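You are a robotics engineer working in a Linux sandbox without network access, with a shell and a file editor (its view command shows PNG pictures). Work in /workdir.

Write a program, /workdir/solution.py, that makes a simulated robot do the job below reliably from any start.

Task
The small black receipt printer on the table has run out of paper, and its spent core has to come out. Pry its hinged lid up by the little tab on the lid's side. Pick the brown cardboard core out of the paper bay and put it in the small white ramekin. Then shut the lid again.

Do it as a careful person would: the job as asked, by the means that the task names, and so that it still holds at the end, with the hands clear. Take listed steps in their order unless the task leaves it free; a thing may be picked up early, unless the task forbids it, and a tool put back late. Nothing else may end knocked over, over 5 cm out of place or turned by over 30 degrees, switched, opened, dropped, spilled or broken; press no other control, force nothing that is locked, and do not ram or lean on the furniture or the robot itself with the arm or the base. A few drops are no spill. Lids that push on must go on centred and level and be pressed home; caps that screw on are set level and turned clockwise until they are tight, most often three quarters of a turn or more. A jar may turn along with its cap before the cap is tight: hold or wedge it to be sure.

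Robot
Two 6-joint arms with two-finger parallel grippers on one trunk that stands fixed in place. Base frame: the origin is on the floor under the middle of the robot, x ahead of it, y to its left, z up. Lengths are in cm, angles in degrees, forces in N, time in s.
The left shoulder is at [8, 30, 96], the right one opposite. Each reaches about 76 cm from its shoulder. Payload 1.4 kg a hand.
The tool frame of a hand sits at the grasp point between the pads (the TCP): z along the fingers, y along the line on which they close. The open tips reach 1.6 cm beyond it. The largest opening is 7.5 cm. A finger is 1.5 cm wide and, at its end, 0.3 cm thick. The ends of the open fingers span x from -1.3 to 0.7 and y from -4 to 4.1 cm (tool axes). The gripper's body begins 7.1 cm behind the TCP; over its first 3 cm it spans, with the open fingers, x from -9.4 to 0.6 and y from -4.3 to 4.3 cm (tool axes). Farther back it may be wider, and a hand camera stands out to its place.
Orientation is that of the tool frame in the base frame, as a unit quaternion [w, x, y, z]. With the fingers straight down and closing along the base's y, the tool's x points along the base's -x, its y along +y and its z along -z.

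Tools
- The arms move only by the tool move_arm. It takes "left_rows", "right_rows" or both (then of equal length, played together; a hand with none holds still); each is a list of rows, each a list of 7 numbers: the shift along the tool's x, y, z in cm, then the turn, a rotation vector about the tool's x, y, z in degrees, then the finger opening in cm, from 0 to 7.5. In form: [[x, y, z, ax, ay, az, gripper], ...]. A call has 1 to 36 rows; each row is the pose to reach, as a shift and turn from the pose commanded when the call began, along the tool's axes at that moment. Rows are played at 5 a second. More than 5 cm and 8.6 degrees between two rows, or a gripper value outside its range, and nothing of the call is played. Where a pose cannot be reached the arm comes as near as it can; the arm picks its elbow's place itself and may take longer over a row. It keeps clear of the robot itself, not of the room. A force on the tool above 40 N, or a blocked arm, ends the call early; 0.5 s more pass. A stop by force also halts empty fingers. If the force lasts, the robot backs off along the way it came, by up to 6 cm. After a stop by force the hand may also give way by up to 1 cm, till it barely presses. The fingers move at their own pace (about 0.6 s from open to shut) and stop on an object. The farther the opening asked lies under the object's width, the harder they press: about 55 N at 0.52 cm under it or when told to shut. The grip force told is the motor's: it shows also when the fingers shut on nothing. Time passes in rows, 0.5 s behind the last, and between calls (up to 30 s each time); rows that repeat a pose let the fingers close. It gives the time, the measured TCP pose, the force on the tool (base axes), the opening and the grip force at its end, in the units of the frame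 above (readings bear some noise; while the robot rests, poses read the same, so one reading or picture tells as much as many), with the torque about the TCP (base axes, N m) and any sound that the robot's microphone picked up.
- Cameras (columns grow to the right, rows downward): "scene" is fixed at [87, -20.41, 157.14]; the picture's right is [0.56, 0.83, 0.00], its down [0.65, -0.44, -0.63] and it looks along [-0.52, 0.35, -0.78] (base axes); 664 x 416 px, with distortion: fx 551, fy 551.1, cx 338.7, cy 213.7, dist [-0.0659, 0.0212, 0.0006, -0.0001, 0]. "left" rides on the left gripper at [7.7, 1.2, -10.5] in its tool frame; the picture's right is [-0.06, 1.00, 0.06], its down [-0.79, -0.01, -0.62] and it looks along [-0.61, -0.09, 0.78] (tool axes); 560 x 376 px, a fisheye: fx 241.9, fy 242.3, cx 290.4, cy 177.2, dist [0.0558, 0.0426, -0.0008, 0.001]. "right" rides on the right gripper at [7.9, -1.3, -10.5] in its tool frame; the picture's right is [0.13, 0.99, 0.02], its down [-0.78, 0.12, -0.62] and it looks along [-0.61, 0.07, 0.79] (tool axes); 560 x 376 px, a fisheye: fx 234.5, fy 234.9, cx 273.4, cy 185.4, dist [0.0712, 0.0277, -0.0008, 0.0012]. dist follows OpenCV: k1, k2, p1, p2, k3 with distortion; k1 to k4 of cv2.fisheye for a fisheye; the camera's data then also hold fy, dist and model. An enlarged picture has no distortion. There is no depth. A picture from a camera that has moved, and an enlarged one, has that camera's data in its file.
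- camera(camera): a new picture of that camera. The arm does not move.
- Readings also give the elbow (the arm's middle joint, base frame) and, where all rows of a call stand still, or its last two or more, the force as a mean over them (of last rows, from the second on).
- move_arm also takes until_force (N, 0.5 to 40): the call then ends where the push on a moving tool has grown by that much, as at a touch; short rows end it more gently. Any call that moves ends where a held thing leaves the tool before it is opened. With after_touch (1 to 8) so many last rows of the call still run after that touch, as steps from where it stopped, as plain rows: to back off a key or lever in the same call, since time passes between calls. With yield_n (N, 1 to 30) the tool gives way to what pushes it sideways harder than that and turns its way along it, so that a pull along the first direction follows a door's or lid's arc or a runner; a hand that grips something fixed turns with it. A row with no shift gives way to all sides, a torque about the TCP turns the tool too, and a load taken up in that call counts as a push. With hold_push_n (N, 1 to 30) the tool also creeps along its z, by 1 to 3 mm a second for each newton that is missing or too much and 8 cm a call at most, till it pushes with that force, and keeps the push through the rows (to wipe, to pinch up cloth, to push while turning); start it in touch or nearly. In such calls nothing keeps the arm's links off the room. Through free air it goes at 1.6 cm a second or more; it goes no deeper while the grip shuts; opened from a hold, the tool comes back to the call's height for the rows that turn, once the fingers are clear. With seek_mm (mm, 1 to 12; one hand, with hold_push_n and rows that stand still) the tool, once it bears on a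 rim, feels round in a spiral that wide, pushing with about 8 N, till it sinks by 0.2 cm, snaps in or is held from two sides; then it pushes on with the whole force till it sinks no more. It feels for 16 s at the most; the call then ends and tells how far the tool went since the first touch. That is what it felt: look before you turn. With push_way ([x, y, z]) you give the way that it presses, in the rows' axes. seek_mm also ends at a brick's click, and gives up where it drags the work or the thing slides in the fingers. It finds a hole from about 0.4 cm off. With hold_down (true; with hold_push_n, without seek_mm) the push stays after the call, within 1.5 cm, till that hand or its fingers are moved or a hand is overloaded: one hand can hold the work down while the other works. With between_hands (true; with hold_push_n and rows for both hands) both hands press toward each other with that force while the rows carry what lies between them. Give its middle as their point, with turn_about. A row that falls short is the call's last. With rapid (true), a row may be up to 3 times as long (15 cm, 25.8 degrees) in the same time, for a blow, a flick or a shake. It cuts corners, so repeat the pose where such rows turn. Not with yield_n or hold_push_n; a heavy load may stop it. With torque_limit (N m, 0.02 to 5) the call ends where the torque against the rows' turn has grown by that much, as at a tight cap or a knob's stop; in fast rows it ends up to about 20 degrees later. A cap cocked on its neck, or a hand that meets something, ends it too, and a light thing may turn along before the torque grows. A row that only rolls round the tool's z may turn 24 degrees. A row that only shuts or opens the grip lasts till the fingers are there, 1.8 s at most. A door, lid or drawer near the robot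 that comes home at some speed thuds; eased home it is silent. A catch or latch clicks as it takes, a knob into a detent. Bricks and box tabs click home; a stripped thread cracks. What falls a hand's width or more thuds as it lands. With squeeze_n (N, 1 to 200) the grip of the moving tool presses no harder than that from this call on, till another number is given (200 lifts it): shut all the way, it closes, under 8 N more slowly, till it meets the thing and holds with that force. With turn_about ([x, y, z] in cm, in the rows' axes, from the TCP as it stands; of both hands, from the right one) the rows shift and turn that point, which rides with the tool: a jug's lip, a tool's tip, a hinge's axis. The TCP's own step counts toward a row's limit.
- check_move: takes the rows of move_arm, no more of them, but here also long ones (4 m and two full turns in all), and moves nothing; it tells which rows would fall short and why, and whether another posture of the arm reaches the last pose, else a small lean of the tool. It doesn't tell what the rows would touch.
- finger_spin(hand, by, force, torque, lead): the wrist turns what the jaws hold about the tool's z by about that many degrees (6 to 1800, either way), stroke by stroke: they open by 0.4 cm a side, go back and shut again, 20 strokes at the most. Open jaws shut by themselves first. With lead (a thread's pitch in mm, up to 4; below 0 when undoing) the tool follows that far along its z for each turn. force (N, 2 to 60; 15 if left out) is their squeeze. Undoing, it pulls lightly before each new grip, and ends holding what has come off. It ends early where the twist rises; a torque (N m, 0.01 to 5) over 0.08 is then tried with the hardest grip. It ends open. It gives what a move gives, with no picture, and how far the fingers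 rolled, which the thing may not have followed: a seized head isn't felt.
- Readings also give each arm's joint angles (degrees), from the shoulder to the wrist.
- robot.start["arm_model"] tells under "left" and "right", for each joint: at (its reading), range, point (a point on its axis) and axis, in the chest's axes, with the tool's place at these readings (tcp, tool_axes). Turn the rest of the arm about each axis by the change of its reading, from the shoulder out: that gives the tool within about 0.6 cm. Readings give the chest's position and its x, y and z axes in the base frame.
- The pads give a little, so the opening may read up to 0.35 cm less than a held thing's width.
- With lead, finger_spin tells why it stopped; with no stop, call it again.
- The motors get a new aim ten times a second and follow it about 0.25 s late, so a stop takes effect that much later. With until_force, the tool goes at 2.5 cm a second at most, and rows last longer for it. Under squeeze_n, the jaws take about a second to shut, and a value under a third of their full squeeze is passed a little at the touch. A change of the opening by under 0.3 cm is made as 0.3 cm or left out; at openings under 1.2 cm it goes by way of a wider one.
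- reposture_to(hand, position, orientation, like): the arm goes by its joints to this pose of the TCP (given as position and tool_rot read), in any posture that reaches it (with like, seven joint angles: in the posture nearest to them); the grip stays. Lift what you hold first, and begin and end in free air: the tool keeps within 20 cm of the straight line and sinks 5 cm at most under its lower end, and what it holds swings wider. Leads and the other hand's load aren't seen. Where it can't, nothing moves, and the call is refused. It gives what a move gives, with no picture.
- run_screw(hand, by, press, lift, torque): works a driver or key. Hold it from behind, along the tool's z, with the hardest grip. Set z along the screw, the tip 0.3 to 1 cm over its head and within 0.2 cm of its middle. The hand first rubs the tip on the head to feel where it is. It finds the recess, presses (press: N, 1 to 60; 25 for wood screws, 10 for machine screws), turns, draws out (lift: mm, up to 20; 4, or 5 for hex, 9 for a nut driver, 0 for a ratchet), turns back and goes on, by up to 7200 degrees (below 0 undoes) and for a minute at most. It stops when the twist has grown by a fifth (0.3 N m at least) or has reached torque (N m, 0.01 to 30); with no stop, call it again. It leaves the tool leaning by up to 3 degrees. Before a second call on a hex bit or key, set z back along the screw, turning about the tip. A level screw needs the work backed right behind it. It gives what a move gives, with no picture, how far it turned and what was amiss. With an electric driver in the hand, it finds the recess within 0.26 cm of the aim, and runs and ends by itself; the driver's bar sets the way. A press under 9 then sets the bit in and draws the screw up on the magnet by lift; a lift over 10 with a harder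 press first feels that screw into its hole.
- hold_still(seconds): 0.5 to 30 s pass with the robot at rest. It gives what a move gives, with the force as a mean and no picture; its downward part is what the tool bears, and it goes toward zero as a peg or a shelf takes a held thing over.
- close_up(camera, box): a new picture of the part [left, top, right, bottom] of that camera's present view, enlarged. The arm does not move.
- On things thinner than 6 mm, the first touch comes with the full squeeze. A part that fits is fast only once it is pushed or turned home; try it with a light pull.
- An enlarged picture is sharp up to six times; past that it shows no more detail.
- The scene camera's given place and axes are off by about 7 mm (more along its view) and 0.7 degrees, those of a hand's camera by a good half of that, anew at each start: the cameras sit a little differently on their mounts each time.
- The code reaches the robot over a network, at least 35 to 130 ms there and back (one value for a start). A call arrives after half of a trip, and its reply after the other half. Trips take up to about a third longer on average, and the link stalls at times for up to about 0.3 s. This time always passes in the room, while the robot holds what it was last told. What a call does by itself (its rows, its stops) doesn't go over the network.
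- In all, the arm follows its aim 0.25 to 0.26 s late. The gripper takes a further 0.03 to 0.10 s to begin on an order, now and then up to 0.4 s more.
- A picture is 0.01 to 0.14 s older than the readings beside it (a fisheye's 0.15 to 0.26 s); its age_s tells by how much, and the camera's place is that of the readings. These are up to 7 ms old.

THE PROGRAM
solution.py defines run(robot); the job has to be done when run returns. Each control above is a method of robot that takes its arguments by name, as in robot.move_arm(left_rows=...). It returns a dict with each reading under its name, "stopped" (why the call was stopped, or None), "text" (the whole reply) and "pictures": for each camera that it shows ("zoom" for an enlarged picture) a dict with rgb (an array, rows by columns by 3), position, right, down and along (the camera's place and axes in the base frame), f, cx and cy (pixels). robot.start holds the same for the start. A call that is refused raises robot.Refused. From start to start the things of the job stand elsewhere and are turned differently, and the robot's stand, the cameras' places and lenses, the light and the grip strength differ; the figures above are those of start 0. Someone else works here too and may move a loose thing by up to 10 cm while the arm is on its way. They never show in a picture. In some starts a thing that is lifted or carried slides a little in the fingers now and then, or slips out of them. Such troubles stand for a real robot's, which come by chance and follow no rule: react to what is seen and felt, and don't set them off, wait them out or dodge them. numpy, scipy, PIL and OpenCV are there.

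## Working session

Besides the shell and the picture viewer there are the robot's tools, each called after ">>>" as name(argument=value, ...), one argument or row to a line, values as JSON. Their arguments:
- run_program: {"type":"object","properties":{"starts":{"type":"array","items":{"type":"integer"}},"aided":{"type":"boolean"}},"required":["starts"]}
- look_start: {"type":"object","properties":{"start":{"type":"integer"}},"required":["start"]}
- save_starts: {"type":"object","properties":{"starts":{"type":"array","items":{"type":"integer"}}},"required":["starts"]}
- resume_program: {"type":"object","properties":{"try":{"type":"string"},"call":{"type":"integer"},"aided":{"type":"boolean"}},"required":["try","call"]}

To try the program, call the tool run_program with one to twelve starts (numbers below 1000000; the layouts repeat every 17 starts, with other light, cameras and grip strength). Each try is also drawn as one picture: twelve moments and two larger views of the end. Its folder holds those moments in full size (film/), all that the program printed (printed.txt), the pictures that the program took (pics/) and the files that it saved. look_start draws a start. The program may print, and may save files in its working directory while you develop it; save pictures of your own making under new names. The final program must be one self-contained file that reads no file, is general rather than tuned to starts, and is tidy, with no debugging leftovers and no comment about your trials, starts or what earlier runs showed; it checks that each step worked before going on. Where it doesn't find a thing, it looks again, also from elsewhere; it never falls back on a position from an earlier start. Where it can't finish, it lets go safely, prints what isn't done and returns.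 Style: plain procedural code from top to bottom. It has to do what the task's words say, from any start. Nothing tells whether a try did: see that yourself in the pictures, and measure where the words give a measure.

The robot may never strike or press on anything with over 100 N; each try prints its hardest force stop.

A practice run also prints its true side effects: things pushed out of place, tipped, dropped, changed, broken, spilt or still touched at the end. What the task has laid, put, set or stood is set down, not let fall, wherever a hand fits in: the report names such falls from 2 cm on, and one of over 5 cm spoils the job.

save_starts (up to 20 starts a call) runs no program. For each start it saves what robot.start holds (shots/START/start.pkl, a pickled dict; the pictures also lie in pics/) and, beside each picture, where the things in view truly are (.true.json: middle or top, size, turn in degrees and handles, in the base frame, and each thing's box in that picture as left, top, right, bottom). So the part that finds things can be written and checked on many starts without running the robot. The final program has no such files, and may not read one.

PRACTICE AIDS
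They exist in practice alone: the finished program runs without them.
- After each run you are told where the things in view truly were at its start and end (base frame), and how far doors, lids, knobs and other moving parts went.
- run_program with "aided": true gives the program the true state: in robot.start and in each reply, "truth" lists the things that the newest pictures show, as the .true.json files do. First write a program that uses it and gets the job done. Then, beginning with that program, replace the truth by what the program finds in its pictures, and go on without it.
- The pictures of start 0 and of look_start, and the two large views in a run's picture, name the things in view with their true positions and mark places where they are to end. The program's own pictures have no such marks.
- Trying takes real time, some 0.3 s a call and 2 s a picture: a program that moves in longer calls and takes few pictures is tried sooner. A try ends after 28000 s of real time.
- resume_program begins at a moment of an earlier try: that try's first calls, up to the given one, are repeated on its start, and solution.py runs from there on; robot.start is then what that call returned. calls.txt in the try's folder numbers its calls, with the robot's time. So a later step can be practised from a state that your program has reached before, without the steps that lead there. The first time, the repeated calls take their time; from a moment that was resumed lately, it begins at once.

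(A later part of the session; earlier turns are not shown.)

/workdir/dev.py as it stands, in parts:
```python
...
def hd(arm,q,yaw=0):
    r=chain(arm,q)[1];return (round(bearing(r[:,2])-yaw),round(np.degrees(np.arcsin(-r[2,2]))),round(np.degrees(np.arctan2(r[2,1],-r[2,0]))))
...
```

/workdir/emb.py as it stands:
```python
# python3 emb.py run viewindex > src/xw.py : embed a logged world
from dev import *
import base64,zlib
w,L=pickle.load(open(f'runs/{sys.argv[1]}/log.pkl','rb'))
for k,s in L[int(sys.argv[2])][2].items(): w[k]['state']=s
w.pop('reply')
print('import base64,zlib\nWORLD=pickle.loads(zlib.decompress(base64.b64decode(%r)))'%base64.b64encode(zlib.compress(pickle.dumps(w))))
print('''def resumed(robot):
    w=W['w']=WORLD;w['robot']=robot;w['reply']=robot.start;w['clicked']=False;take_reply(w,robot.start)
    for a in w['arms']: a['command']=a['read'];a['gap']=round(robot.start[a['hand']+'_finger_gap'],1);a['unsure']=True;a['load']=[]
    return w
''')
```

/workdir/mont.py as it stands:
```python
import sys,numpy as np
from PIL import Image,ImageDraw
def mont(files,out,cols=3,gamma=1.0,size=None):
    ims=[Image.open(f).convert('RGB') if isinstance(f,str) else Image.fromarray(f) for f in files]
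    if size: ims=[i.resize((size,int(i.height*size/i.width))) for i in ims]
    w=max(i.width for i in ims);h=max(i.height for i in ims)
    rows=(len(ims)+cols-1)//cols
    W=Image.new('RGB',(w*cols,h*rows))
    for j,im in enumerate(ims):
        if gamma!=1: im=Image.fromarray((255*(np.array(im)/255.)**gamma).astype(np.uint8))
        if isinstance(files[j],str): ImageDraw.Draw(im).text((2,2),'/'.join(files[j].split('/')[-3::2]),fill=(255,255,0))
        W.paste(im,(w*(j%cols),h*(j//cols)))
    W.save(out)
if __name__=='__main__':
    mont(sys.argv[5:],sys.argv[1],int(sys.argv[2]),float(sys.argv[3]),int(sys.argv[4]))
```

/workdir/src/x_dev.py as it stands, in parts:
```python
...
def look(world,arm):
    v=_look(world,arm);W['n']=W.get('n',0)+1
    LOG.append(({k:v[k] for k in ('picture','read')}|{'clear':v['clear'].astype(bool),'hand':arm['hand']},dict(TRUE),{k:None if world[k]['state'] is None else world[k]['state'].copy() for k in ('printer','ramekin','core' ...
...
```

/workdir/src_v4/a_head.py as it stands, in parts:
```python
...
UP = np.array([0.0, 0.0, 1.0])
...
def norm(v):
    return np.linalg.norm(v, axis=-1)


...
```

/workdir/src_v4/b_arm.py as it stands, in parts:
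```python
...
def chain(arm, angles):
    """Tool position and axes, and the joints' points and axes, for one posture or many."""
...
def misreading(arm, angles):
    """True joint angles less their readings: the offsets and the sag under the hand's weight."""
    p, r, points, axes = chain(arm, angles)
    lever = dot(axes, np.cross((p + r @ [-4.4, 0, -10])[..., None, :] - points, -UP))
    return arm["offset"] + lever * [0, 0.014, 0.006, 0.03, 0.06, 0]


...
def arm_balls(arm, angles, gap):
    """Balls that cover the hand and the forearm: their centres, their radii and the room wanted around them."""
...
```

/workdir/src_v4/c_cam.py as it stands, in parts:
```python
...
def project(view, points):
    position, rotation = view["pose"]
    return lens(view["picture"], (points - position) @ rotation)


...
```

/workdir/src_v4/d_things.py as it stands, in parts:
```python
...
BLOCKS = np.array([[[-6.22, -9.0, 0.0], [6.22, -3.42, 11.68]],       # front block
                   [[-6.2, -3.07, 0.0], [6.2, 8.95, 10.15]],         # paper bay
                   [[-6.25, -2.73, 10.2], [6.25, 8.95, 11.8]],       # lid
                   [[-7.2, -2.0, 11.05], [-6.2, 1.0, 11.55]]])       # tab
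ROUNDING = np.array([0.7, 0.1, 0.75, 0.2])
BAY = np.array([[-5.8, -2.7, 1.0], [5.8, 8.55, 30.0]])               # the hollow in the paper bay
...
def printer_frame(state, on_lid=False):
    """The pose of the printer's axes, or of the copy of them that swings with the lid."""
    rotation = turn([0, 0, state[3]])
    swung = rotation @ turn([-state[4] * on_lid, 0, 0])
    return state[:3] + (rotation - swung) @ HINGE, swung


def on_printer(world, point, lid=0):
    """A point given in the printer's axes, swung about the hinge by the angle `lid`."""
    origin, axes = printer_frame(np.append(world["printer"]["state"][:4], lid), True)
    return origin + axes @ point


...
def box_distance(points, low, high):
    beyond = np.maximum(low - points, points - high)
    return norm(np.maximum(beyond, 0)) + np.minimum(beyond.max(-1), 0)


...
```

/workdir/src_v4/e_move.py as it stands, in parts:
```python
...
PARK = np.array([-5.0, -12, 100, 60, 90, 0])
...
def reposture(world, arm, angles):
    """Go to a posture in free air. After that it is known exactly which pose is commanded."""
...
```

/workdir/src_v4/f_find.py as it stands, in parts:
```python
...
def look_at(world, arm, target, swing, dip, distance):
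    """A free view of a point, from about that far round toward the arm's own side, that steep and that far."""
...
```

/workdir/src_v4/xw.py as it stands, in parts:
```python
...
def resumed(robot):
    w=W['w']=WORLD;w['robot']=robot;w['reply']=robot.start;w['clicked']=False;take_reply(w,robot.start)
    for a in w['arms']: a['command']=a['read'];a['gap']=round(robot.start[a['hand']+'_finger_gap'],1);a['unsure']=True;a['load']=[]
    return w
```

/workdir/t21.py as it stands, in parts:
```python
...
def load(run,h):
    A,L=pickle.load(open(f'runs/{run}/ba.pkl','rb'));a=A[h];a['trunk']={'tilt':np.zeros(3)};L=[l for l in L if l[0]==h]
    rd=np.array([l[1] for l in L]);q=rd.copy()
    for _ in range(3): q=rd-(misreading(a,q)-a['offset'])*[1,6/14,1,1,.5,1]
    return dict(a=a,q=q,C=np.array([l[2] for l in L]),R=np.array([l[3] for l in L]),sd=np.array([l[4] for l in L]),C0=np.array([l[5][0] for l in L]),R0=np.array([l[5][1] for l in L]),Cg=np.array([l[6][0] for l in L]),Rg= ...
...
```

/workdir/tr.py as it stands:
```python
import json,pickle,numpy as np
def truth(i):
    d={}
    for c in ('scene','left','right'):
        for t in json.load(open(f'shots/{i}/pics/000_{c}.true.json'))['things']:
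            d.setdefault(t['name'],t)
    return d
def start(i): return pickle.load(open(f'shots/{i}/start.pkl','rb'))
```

```bash
cd /workdir; export OMP_NUM_THREADS=1 OPENBLAS_NUM_THREADS=1; cat > t37.py <<'E'
from dev import *
M=[]
for d in sorted(glob.glob('runs/%s*'%sys.argv[1])):
    w,L=pickle.load(open(f'{d}/log.pkl','rb'));DR=w['DR']
    for a,b,t in w['ST']:
        arm=w[DR[a][2]];e=[chain(arm,x[4])[0]-chain(arm,t)[0] for x in DR[a:b]]
        if not(b<len(DR) and DR[b-1][5]>4 and DR[b][5]<2.5 and DR[b][2]==DR[a][2]): M.append(norm(e[0]));continue
        st=[s for _,_,s in L if s['core'] is not None][0];w['printer']['state']=s=st['printer'];q=DR[b-1][4]+misreading(arm,DR[b-1][4]);arm['load']=[]
        C,R,_=arm_balls(arm,q,4.4);p,r=chain(arm,q)[:2];D=[]
        for k,((lo,hi),ro) in enumerate(zip(BLOCKS,ROUNDING/2)):
            o,ax=printer_frame(s,k>=2);lc=(C-o)@ax;tb=box_distance(lc,lo+ro,hi-ro)-ro;tw=-box_distance(lc,*BAY) if k==1 else 0
            D.append(np.where(tw>0,np.hypot(np.maximum(tb,0),tw),tb)-R)
        D=np.array(D);o,ax=printer_frame(s)
        print(d[-3:],arm['hand'][0],hd(arm,q,s[3]),'e',(e[0]@r)[0].round(2),(e[-1]@r)[0].round(2),'tcp',((p-o)@ax).round(1),*['%s %.1f/%d'%(n,D[:,i:j].min(),D[:,i:j].min(1).argmin()) for n,i,j in(('fing',0,72),('body',72,88),('brk',91,95),('cam',95,97))],'edge in tool',((o+ax@[0,-3.42,11.68]-p)@r).round(1),((o+ax@[0,-9,11.68]-p)@r).round(1))
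print(np.sort(M))
E
python3 t37.py 021 | sed -E 's/ +/ /g'; ls runs/021_start210/film; grep -n "" runs/021_start210/calls.txt | sed -n 94,96p
```

```text
201 r (132, 54, -2) e -0.34 -0.32 tcp [0.5 2.8 7.9] fing 0.8/2 body 1.8/2 brk 2.7/0 cam 3.1/0 edge in tool [ 1.1 4.5 -5.5] [ 4.3 8.4 -8. ]
202 r (158, 50, -2) e -0.48 -0.04 tcp [0.7 2.8 6.8] fing 0.3/1 body 0.8/0 brk 4.5/0 cam 7.6/1 edge in tool [-2.1 5.9 -4.7] [-0.6 11.2 -6.1]
203 r (148, 54, -2) e -0.74 -0.44 tcp [0.5 3. 7.3] fing 0.9/2 body 1.6/0 brk 3.8/0 cam 5.0/0 edge in tool [-0.3 5.7 -5.3] [ 1.9 10.5 -7. ]
204 l (21, 44, 1) e -0.91 -0.59 tcp [-0.5 2.8 7.9] fing 0.7/0 body 1.2/0 brk 4.8/0 cam 7.7/1 edge in tool [-1.6 -6. -3.9] [ -0.3 -11.2 -5.3]
205 r (162, 44, -2) e -0.27 -0.21 tcp [0.8 2.7 7.2] fing 0.2/1 body 0.7/0 brk 4.9/1 cam 8.1/1 edge in tool [-2.6 5.9 -4. ] [-1.5 11.3 -5.2]
206 r (146, 54, -2) e -0.35 -0.28 tcp [0.6 3. 7.4] fing 0.9/2 body 1.6/0 brk 3.7/0 cam 5.8/0 edge in tool [-0.1 5.6 -5.3] [ 2.3 10.3 -7.2]
207 r (170, 45, -1) e -0.03 0.07 tcp [0.9 2.4 6.8] fing 0.0/1 body 0.7/0 brk 5.0/1 cam 7.6/1 edge in tool [-3.5 5.8 -3.5] [-2.9 11.3 -4.2]
208 r (128, 53, -1) e -0.35 -0.33 tcp [-0. 2.4 7.9] fing 0.6/0 body 1.7/0 brk 1.9/0 cam 1.4/0 edge in tool [ 1.4 3.6 -5.7] [ 4.8 7.1 -8.4]
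209 l (76, 48, 0) e -0.67 -0.71 tcp [-0.1 2.5 7.5] fing 0.6/0 body 0.9/0 brk 0.4/0 cam 2.0/0 edge in tool [ 1.5 -1.5 -6.9] [ 5.5 -2.8 -10.5]
210 r (144, 53, -2) e -0.63 -0.62 tcp [0.4 3. 7.8] fing 0.7/2 body 1.5/2 brk 3.6/0 cam 5.9/0 edge in tool [ 0.2 5.4 -5.2] [ 2.6 10. -7.2]
211 l (89, 45, 0) e -0.32 -0.05 tcp [0.2 2. 7.5] fing 0.3/0 body 0.5/0 brk 0.7/0 cam 2.4/0 edge in tool [ 0.8 0.2 -6.8] [ 4.8 0.1 -10.8]
212 l (83, 50, 0) e -0.15 0.05 tcp [-0.1 2.1 7.4] fing 0.7/0 body 1.0/0 brk 0.9/0 cam 2.1/0 edge in tool [ 1.4 -0.8 -6.8] [ 5.7 -1.5 -10.4]
[0.03 0.06 0.07 0.07 0.07 0.08 0.09 0.09 0.1 0.1 0.1 0.1 0.12 0.12 0.14 0.14 0.14 0.15 0.15 0.15 0.15 0.15 0.15 0.16 0.16 0.16 0.17 0.17 0.17 0.17 0.18 0.18 0.18 0.19 0.19 0.19 0.19 0.2 0.2 0.2 0.2 0.2 0.21
 0.21 0.22 0.22 0.23 0.24 0.24 0.24 0.25 0.25 0.25 0.25 0.26 0.27 0.27 0.27 0.27 0.29 0.29 0.3 0.3 0.31 0.33 0.33 0.35 0.39 0.39 0.39 0.48 0.55 0.66]
00_0s.png
01_19s.png
02_31s.png
03_65s.png
04_84s.png
05_97s.png
06_124s.png
07_144s.png
08_172s.png
09_201s.png
10_228s.png
11_258s.png
94:94 174.8 s move_arm
95:95 178.5 s move_arm
96:96 181.3 s move_arm
```

```bash
cd /workdir; export OMP_NUM_THREADS=1 OPENBLAS_NUM_THREADS=1; python3 emb.py 021_start210 25 > src/xw.py
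cat > src/x8.py <<'E'

def zoom(robot,p,half):
    pic=robot.camera(camera='scene')['pictures']['scene']
    d=np.array(p)-pic['position'];z=d@pic['along']
    u,v=pic['cx']+pic['f']*(d@pic['right'])/z, pic['cy']+pic['f']*(d@pic['down'])/z;w=half*pic['f']/z
    return robot.close_up(camera='scene',box=[float(x) for x in (u-1.6*w,v-w,u+1.6*w,v+w)])['pictures']['zoom']['rgb']
def _run(robot):
    world=resumed(robot);left,right=world['arms'];T=on_printer(world,[2,0,10])
    cv2.imwrite('z0.png',zoom(robot,T,12)[...,::-1])
    reposture(world,left,PARK);g=globals();g['park']=lambda *a:0
    for k,(v,t) in enumerate((((-35,25,26),[4,-2,11]),((40,25,26),[0,3,13]),((0,60,26),[2,3,11]))):
        view=look_at(world,left,on_printer(world,t),*v);u=np.clip(project(view,T+2*UP),[135,90],[425,286])
        cv2.imwrite('z%d.png'%(k+1),robot.close_up(camera='left',box=[*map(float,u-[135,90]),*map(float,u+[135,90])])['pictures']['zoom']['rgb'][...,::-1])
    cv2.imwrite('z4.png',look(world,right)['picture']['rgb'][...,::-1])
E
sh mk.sh src/x_dev.py src/xw.py src/x8.py
```

```text
(no output)
```

>>> resume_program(
  try="021_start210",
  call=94,
  aided=false,
)

```text
start 210: the program crashed; ended at 175 s after 2 calls; force stops 0; side effects: printer is still touched; picture: runs/022_start210/film.png
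truly, at the start (base frame, cm): receipt printer lid middle [60.4, -13.1, 86.2], turned to -0.0 degrees (shut 0.0, open 95.0); spent roll core middle [60.2, -13.1, 80.4], turned 176.0 degrees; ramekin middle [57.5, -0.4, 77.2], turned -11.0 degrees; napkin middle [40.9, 21.9, 75.2], its own corners [[47.4, 31.4, 75.2], [36.6, 32.3, 75.2], [34.7, 12.7, 75.2], [45.5, 11.7, 75.2]], 100% lying open; receipt printer feed button middle [48.0, -12.3, 82.1], slid to -0.0 (shut 0.0, open 0.2); receipt printer middle [57.2, -12.9, 81.1], turned -94.0 degrees; receipt printer cord middle [65.2, -22.5, 76.9]; receipt printer plug middle [67.2, -28.6, 77.4], turned 174.0 degrees; fork middle [69.2, -27.8, 75.4], turned -4.0 degrees; napkin middle [70.4, -27.5, 75.2], its own corners [[63.9, -36.9, 75.2], [74.7, -37.9, 75.2], [76.6, -18.2, 75.2], [65.8, -17.3, 75.2]], 100% lying open
truly, at the end (base frame, cm): receipt printer lid middle [67.4, -13.6, 91.4], turned to 92.6 degrees (shut 0.0, open 95.0); spent roll core middle [60.2, -13.1, 80.4], turned 176.0 degrees; ramekin middle [57.5, -0.4, 77.2], turned -11.0 degrees; receipt printer middle [57.2, -12.9, 81.1], turned -94.0 degrees; receipt printer cord middle [65.2, -22.5, 76.9]; receipt printer feed button middle [48.0, -12.3, 82.1], slid to -0.0 (shut 0.0, open 0.2); receipt printer plug middle [67.2, -28.6, 77.4], turned 174.0 degrees; fork middle [69.2, -27.8, 75.4], turned -4.0 degrees; napkin middle [70.4, -27.5, 75.2], its own corners [[63.9, -36.9, 75.2], [74.7, -37.9, 75.2], [76.6, -18.2, 75.2], [65.8, -17.3, 75.2]], 100% lying open; table lantern middle [83.0, -9.7, 81.8], turned 176.0 degrees; napkin middle [40.9, 21.9, 75.2], its own corners [[47.4, 31.4, 75.2], [36.6, 32.3, 75.2], [34.7, 12.7, 75.2], [45.5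, 11.7, 75.2]], 100% lying open; napkin middle [92.5, 14.9, 75.2], its own corners [[99.1, 24.3, 75.2], [88.3, 25.3, 75.2], [86.3, 5.6, 75.2], [97.1, 4.6, 75.2]], 100% lying open; water glass middle [103.8, -21.1, 80.1], turned 176.0 degrees
truly, parts that move: receipt printer lid turns from 0 (shut) to 95 (open) degrees: -0 at the start, -0 to 92.6 on the way, 92.6 at the end; receipt printer feed button slides from 0 (shut) to 2 (open) mm: -0 at the start, -0 to -0 on the way, -0 at the end
Traceback (most recent call last):
  File "solution.py", line 1289, in run
    try: _run(robot)
         ~~~~^^^^^^^
  File "solution.py", line 1308, in _run
    cv2.imwrite('z0.png',zoom(robot,T,12)[...,::-1])
                         ~~~~^^^^^^^^^^^^
  File "solution.py", line 1305, in zoom
    return robot.close_up(camera='scene',box=[float(x) for x in (u-1.6*w,v-w,u+1.6*w,v+w)])['pictures']['zoom']['rgb']
           ~~~~~~~~~~~~~~^^^^^^^^^^^^^^^^^^^^^^^^^^^^^^^^^^^^^^^^^^^^^^^^^^^^^^^^^^^^^^^^^^
Refused: 423.34689157942563 is not a number from 0 to 416
```

```bash
cd /workdir; python3 - <<'E'
import cv2,numpy as np
I=[cv2.resize(cv2.imread(f'runs/022_start210/z{k}.png'),(720,480)) for k in range(5)]
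I=[(255*(i/255.)**.55).astype(np.uint8) for i in I];I=[I[0]]+[i[::-1,::-1] for i in I[1:]]+[I[0]*0]
cv2.imwrite('v/m.png',np.vstack([np.hstack(I[:3]),np.hstack(I[3:])]))
E
```

```text
[ WARN:0@0.014] global loadsave.cpp:275 findDecoder imread_('runs/022_start210/z0.png'): can't open/read file: check file path/integrity
Traceback (most recent call last):
  File "<stdin>", line 2, in <module>
cv2.error: OpenCV(4.12.0) /io/opencv/modules/imgproc/src/resize.cpp:4208: error: (-215:Assertion failed) !ssize.empty() in function 'resize'
```

View /workdir/v/m.png

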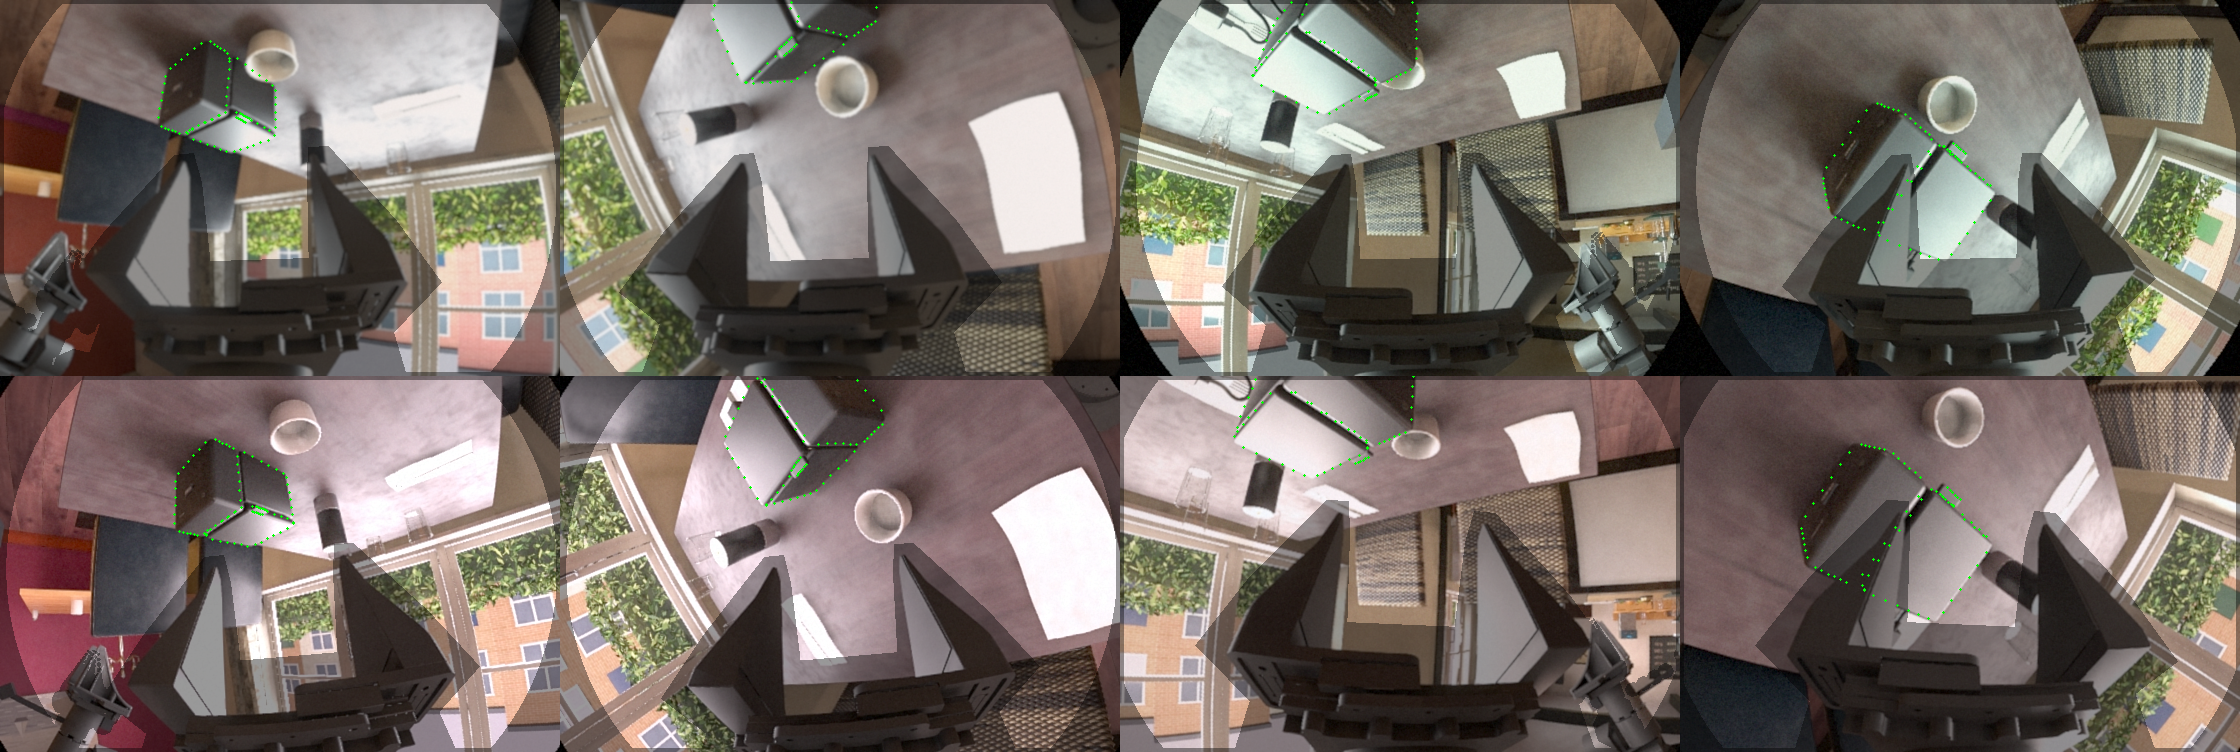

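```bash
cd /workdir && ls && cat mk.sh && wc -l src/*.py && cat src/a_head.py src/b_arm.py
```

```text
an1.py
an2.py
an3.py
an4.py
an5.py
ba.py
cam.py
dev.py
ed.py
emb.py
fake.py
kin.py
mk.sh
mont.py
nt.sh
o1.txt
o2.txt
o3.txt
pics
runs
shots
sm.sh
solution.py
src
src_v1
src_v2
src_v3
src_v4
start0
sv.py
t1.py
t10.py
t11.py
t12.py
t13.py
t14.py
t15.py
t16.py
t17.py
t18.py
t19.py
t2.py
t20.py
t21.py
t22.py
t23.py
t24.py
t25.py
t26.py
t27.py
t28.py
t29.py
t3.py
t30.py
t31.py
t32.py
t33.py
t34.py
t35.py
t36.py
t37.py
t4.py
t5.py
t6.py
t7.py
t8.py
t9.py
tr.py
v
cat /workdir/src/[a-w]_*.py $@ > /workdir/solution.py
   80 src/a_head.py
  135 src/b_arm.py
  149 src/c_cam.py
  148 src/d_things.py
  195 src/e_move.py
  215 src/f_find.py
  331 src/g_job.py
   22 src/x1.py
   17 src/x2.py
   12 src/x3.py
   20 src/x4.py
   70 src/x5.py
   13 src/x6.py
   17 src/x7.py
   14 src/x8.py
   39 src/x_dev.py
   61 src/xlib.py
    7 src/xw.py
 1545 total
"""Take the spent core out of the receipt printer, put it in the ramekin and shut the lid again.

The joint readings are some degrees off, so each arm first calibrates itself from its own camera's
pictures. Things are found by fitting their outlines to the pictures. Moves are planned against a
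model of the hands and the things, and touch is felt as the lag of the soft arm behind its command.
Lengths are in cm and angles in degrees. A pose is a pair of a position and a rotation matrix.
"""
import contextlib
import itertools

import cv2
import numpy as np
from scipy.spatial.distance import cdist
from scipy.spatial.transform import Rotation

HANDS = ("left", "right")
SIDE = {"left": 1, "right": -1}
UP = np.array([0.0, 0.0, 1.0])
WIDE = 7.5                               # largest finger opening
JOINTS = [0, 1, 3, 4, 5, 6]              # the readings that belong to real joints
HOPELESS = 100.0                         # the cost of a plan that cannot be carried out


class GiveUp(Exception):
    """A step could not be done."""


def first(item):
    return item[0]


# ---------------------------------------------------------------- geometry

def norm(v):
    return np.linalg.norm(v, axis=-1)


def unit(v):
    return np.asarray(v, float) / (norm(v)[..., None] + 1e-12)


def dot(a, b):
    return (a * b).sum(-1)


def turn(vector):
    """Rotation matrices of rotation vectors."""
    return Rotation.from_rotvec(np.radians(vector)).as_matrix()


def turn_of(matrix):
    """Rotation vectors of rotation matrices."""
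    return np.degrees(Rotation.from_matrix(matrix).as_rotvec())


def spin(matrix, v):
    return (matrix @ np.asarray(v, float)[..., None])[..., 0]


def bearing(v):
    return np.degrees(np.arctan2(v[1], v[0]))


def aim(ways):
    """Tool axes for the fingers' heading, their dip below the horizon and a roll (0: the camera is underneath)."""
    return Rotation.from_euler("ZYZ", np.add(ways, [0, 90, 0]), degrees=True).as_matrix()


def aim_along(way):
    return aim([bearing(way), -np.degrees(np.arcsin(unit(way)[2])), 0])


def combine(*values):
    return np.array(list(itertools.product(*values)), float)


def grid(reach, step):
    line = step * np.arange(-round(reach / step), round(reach / step) + 1)
    return combine(line, line, [0])


# ---------------------------------------------------------------- arm model

def read_arm(start, hand, trunk):
    """All that is known of one arm. offset, base, mount and the trunk's tilt are errors that calibration finds."""
    model = start["arm_model"][hand]
    chest, axes = np.array(start["chest position"]), np.array(start["chest axes"])
    position, rotation = read_pose(start, hand)
    picture = start["pictures"][hand]
    return {
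        "hand": hand,
        "at": np.array(model["at"])[JOINTS],
        "range": np.array(model["range"])[JOINTS].T + [[1, 1, 22, 1, 8, 1], [-1, -1, -1, -1, -8, -1]],
        "points": np.array(model["point"])[JOINTS] @ axes + chest,
        "axes": unit(np.array(model["axis"])[JOINTS] @ axes),
        "tcp": np.array(model["tcp"]) @ axes + chest,
        "tool": turn(turn_of((np.array(model["tool_axes"]) @ axes).T)),
        "eye": (picture["position"] - position) @ rotation,
        "eye_axes": turn(turn_of(rotation.T @ picture_axes(picture))),
        "offset": np.zeros(6),
        "base": np.zeros(3),
        "mount": np.zeros(6),
        "trunk": trunk,
        "read": np.array(start[hand + "_joint angles"])[JOINTS],
        "command": None,                 # the joint readings last commanded
        "unsure": False,                 # whether a move has ended short of that command
        "gap": WIDE,
        "load": [],                      # balls that cover what the hand holds
        "sweep": [],                     # postures that the other arm has to keep clear of
    }


def other_arm(world, arm):
    return world["right" if arm is world["left"] else "left"]


def read_pose(reply, hand):
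    return np.array(reply[hand + "_position"]), Rotation.from_quat(np.roll(reply[hand + "_tool_rot"], -1)).as_matrix()


def picture_axes(picture):
    return np.array([picture["right"], picture["down"], picture["along"]]).T


def chain(arm, angles):
    """Tool position and axes, and the joints' points and axes, for one posture or many."""
    angles, tilt = np.asarray(angles, float), turn(arm["trunk"]["tilt"])
    rotation, shift = np.broadcast_to(tilt, angles.shape[:-1] + (3, 3)), arm["base"] + arm["tcp"] - tilt @ arm["tcp"]
    points, axes = [], []
    for j, (point, axis) in enumerate(zip(arm["points"], arm["axes"])):
        points.append(rotation @ point + shift)
        axes.append(rotation @ axis)
        rotation = rotation @ turn(np.multiply.outer(angles[..., j] - arm["at"][j], axis))
        shift = points[-1] - rotation @ point
    return rotation @ arm["tcp"] + shift, rotation @ arm["tool"], np.stack(points, -2), np.stack(axes, -2)


def limits(arm):
    """The range of true joint angles in which their readings are in range, too."""
    return arm["range"] + [np.maximum(arm["offset"], 0), np.minimum(arm["offset"], 0)]


def solve(arm, position, rotation, seed=None):
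    """Joint angles for one pose or many, and whether they reach it."""
    position = np.asarray(position, float)
    if seed is None:
        seed = np.broadcast_to([0.0, 35, 80, 0, 90, 0], position.shape[:-1] + (6,)).copy()
        seed[..., 0] = -SIDE[arm["hand"]] * bearing((position - arm["points"][0]).T)
        seed[..., 3] = -np.degrees(np.arcsin(np.clip(rotation[..., 2, 2], -1, 1))) - 25
    angles = np.array(seed, float)
    low, high = limits(arm)
    for _ in range(40):
        p, r, points, axes = chain(arm, angles)
        miss = np.concatenate([position - p, 0.35 * turn_of(rotation @ np.swapaxes(r, -1, -2))], -1)
        if norm(miss).max() < 0.003:
            break
        rates = np.concatenate([np.cross(axes, p[..., None, :] - points), 20 * axes], -1)
        normal = rates @ np.swapaxes(rates, -1, -2) + 0.5 * np.eye(6)
        step = np.degrees(np.linalg.solve(normal, rates @ miss[..., None]))[..., 0]
        angles = np.clip(angles + step / np.maximum(1, np.abs(step).max(-1, keepdims=True) / 15), low, high)
    return angles, norm(miss) < 0.05


def misreading(arm, angles):
    """True joint angles less their readings: the offsets and the sag under the hand's weight."""
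    p, r, points, axes = chain(arm, angles)
    lever = dot(axes, np.cross((p + r @ [-4.4, 0, -10])[..., None, :] - points, -UP))
    return arm["offset"] + lever * [0, 0.014, 0.006, 0.03, 0.06, 0]


def doubt(arm, angles):
    """The largest joint turn that the arm's base and tilt amount to. From about 10 on, the calibration is poor."""
    points, axes = chain(arm, angles)[2:]
    rates = np.concatenate([np.cross(axes, arm["tcp"] - points), axes], -1)
    return np.abs(np.append(np.degrees(arm["base"]), arm["trunk"]["tilt"]) @ np.linalg.pinv(rates)).max(-1)


def posture(arm):
    """The true joint angles now."""
    return arm["read"] + misreading(arm, arm["read"])


def tool_point(arm, tip):
    """Where a point of the tool truly is now."""
    position, rotation = chain(arm, posture(arm))[:2]
    return position + rotation @ tip


def strain(arm, angles, tip, force):
    """How far the soft joints have to be commanded beyond a posture for a point of the tool to press with a force."""
    p, r, points, axes = chain(arm, angles)
    return np.cross(axes, (p + r @ tip)[..., None, :] - points) @ force / [140, 140, 140, 17.5, 17.5, 17.5]


def utmost(arm, angles, tip):
    """The upright force at which the hand lags so far behind its command that the robot takes the arm for blocked."""
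    return 34 / norm((strain(arm, angles, tip, UP)[..., None] * chain(arm, angles)[3]).sum(-2))


def arm_balls(arm, angles, gap):
    """Balls that cover the hand and the forearm: their centres, their radii and the room wanted around them."""
    balls = list(arm["load"])
    for z in np.linspace(1.4, -6.4, 12):
        radius = np.interp(z, [-5, -3, -1.2, 1.6], [1.2, 0.75, 0.38, 0.15])
        width = np.interp(z, [-5.4, -4.2, -2.8, -0.6, 1.6], [9.4, 6.2, 4.2, 2.35, 0.5])
        balls += [(x, side * (gap / 2 + radius), z, radius, 0.5)
                  for x in np.linspace(0.65 - radius, radius - width, 3) for side in (-1, 1)]
    balls += [(x, y, -8.3, 1.5, 1.2) for x in (-8.3, -5.7, -3.1, -0.5) for y in (-3.2, -1, 1, 3.2)]
    balls += [(-4.4, 0, z, 3.1, 1.5) for z in (-11, -14.5, -18)] + [(x, 0, -12.4, 1.2, 1.2) for x in (0, 2, 4, 6)]
    balls += [(*arm["eye"] - back * arm["eye_axes"][:, 2], radius, 1.2) for back, radius in ((1, 0.9), (2.2, 1.7))]
    balls = np.array(balls)
    p, r, points, axes = chain(arm, angles)
    links = [points[..., 4, :] - 3 * axes[..., 4, :], *np.linspace(points[..., 3, :], points[..., 2, :], 6)]
    centres = np.concatenate([p[..., None, :] + balls[:, :3] @ np.swapaxes(r, -1, -2), np.stack(links, -2)], -2)
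    return centres, np.append(balls[:, 3], [4.0] * 7), np.append(balls[:, 4], [2.0] * 7)
```

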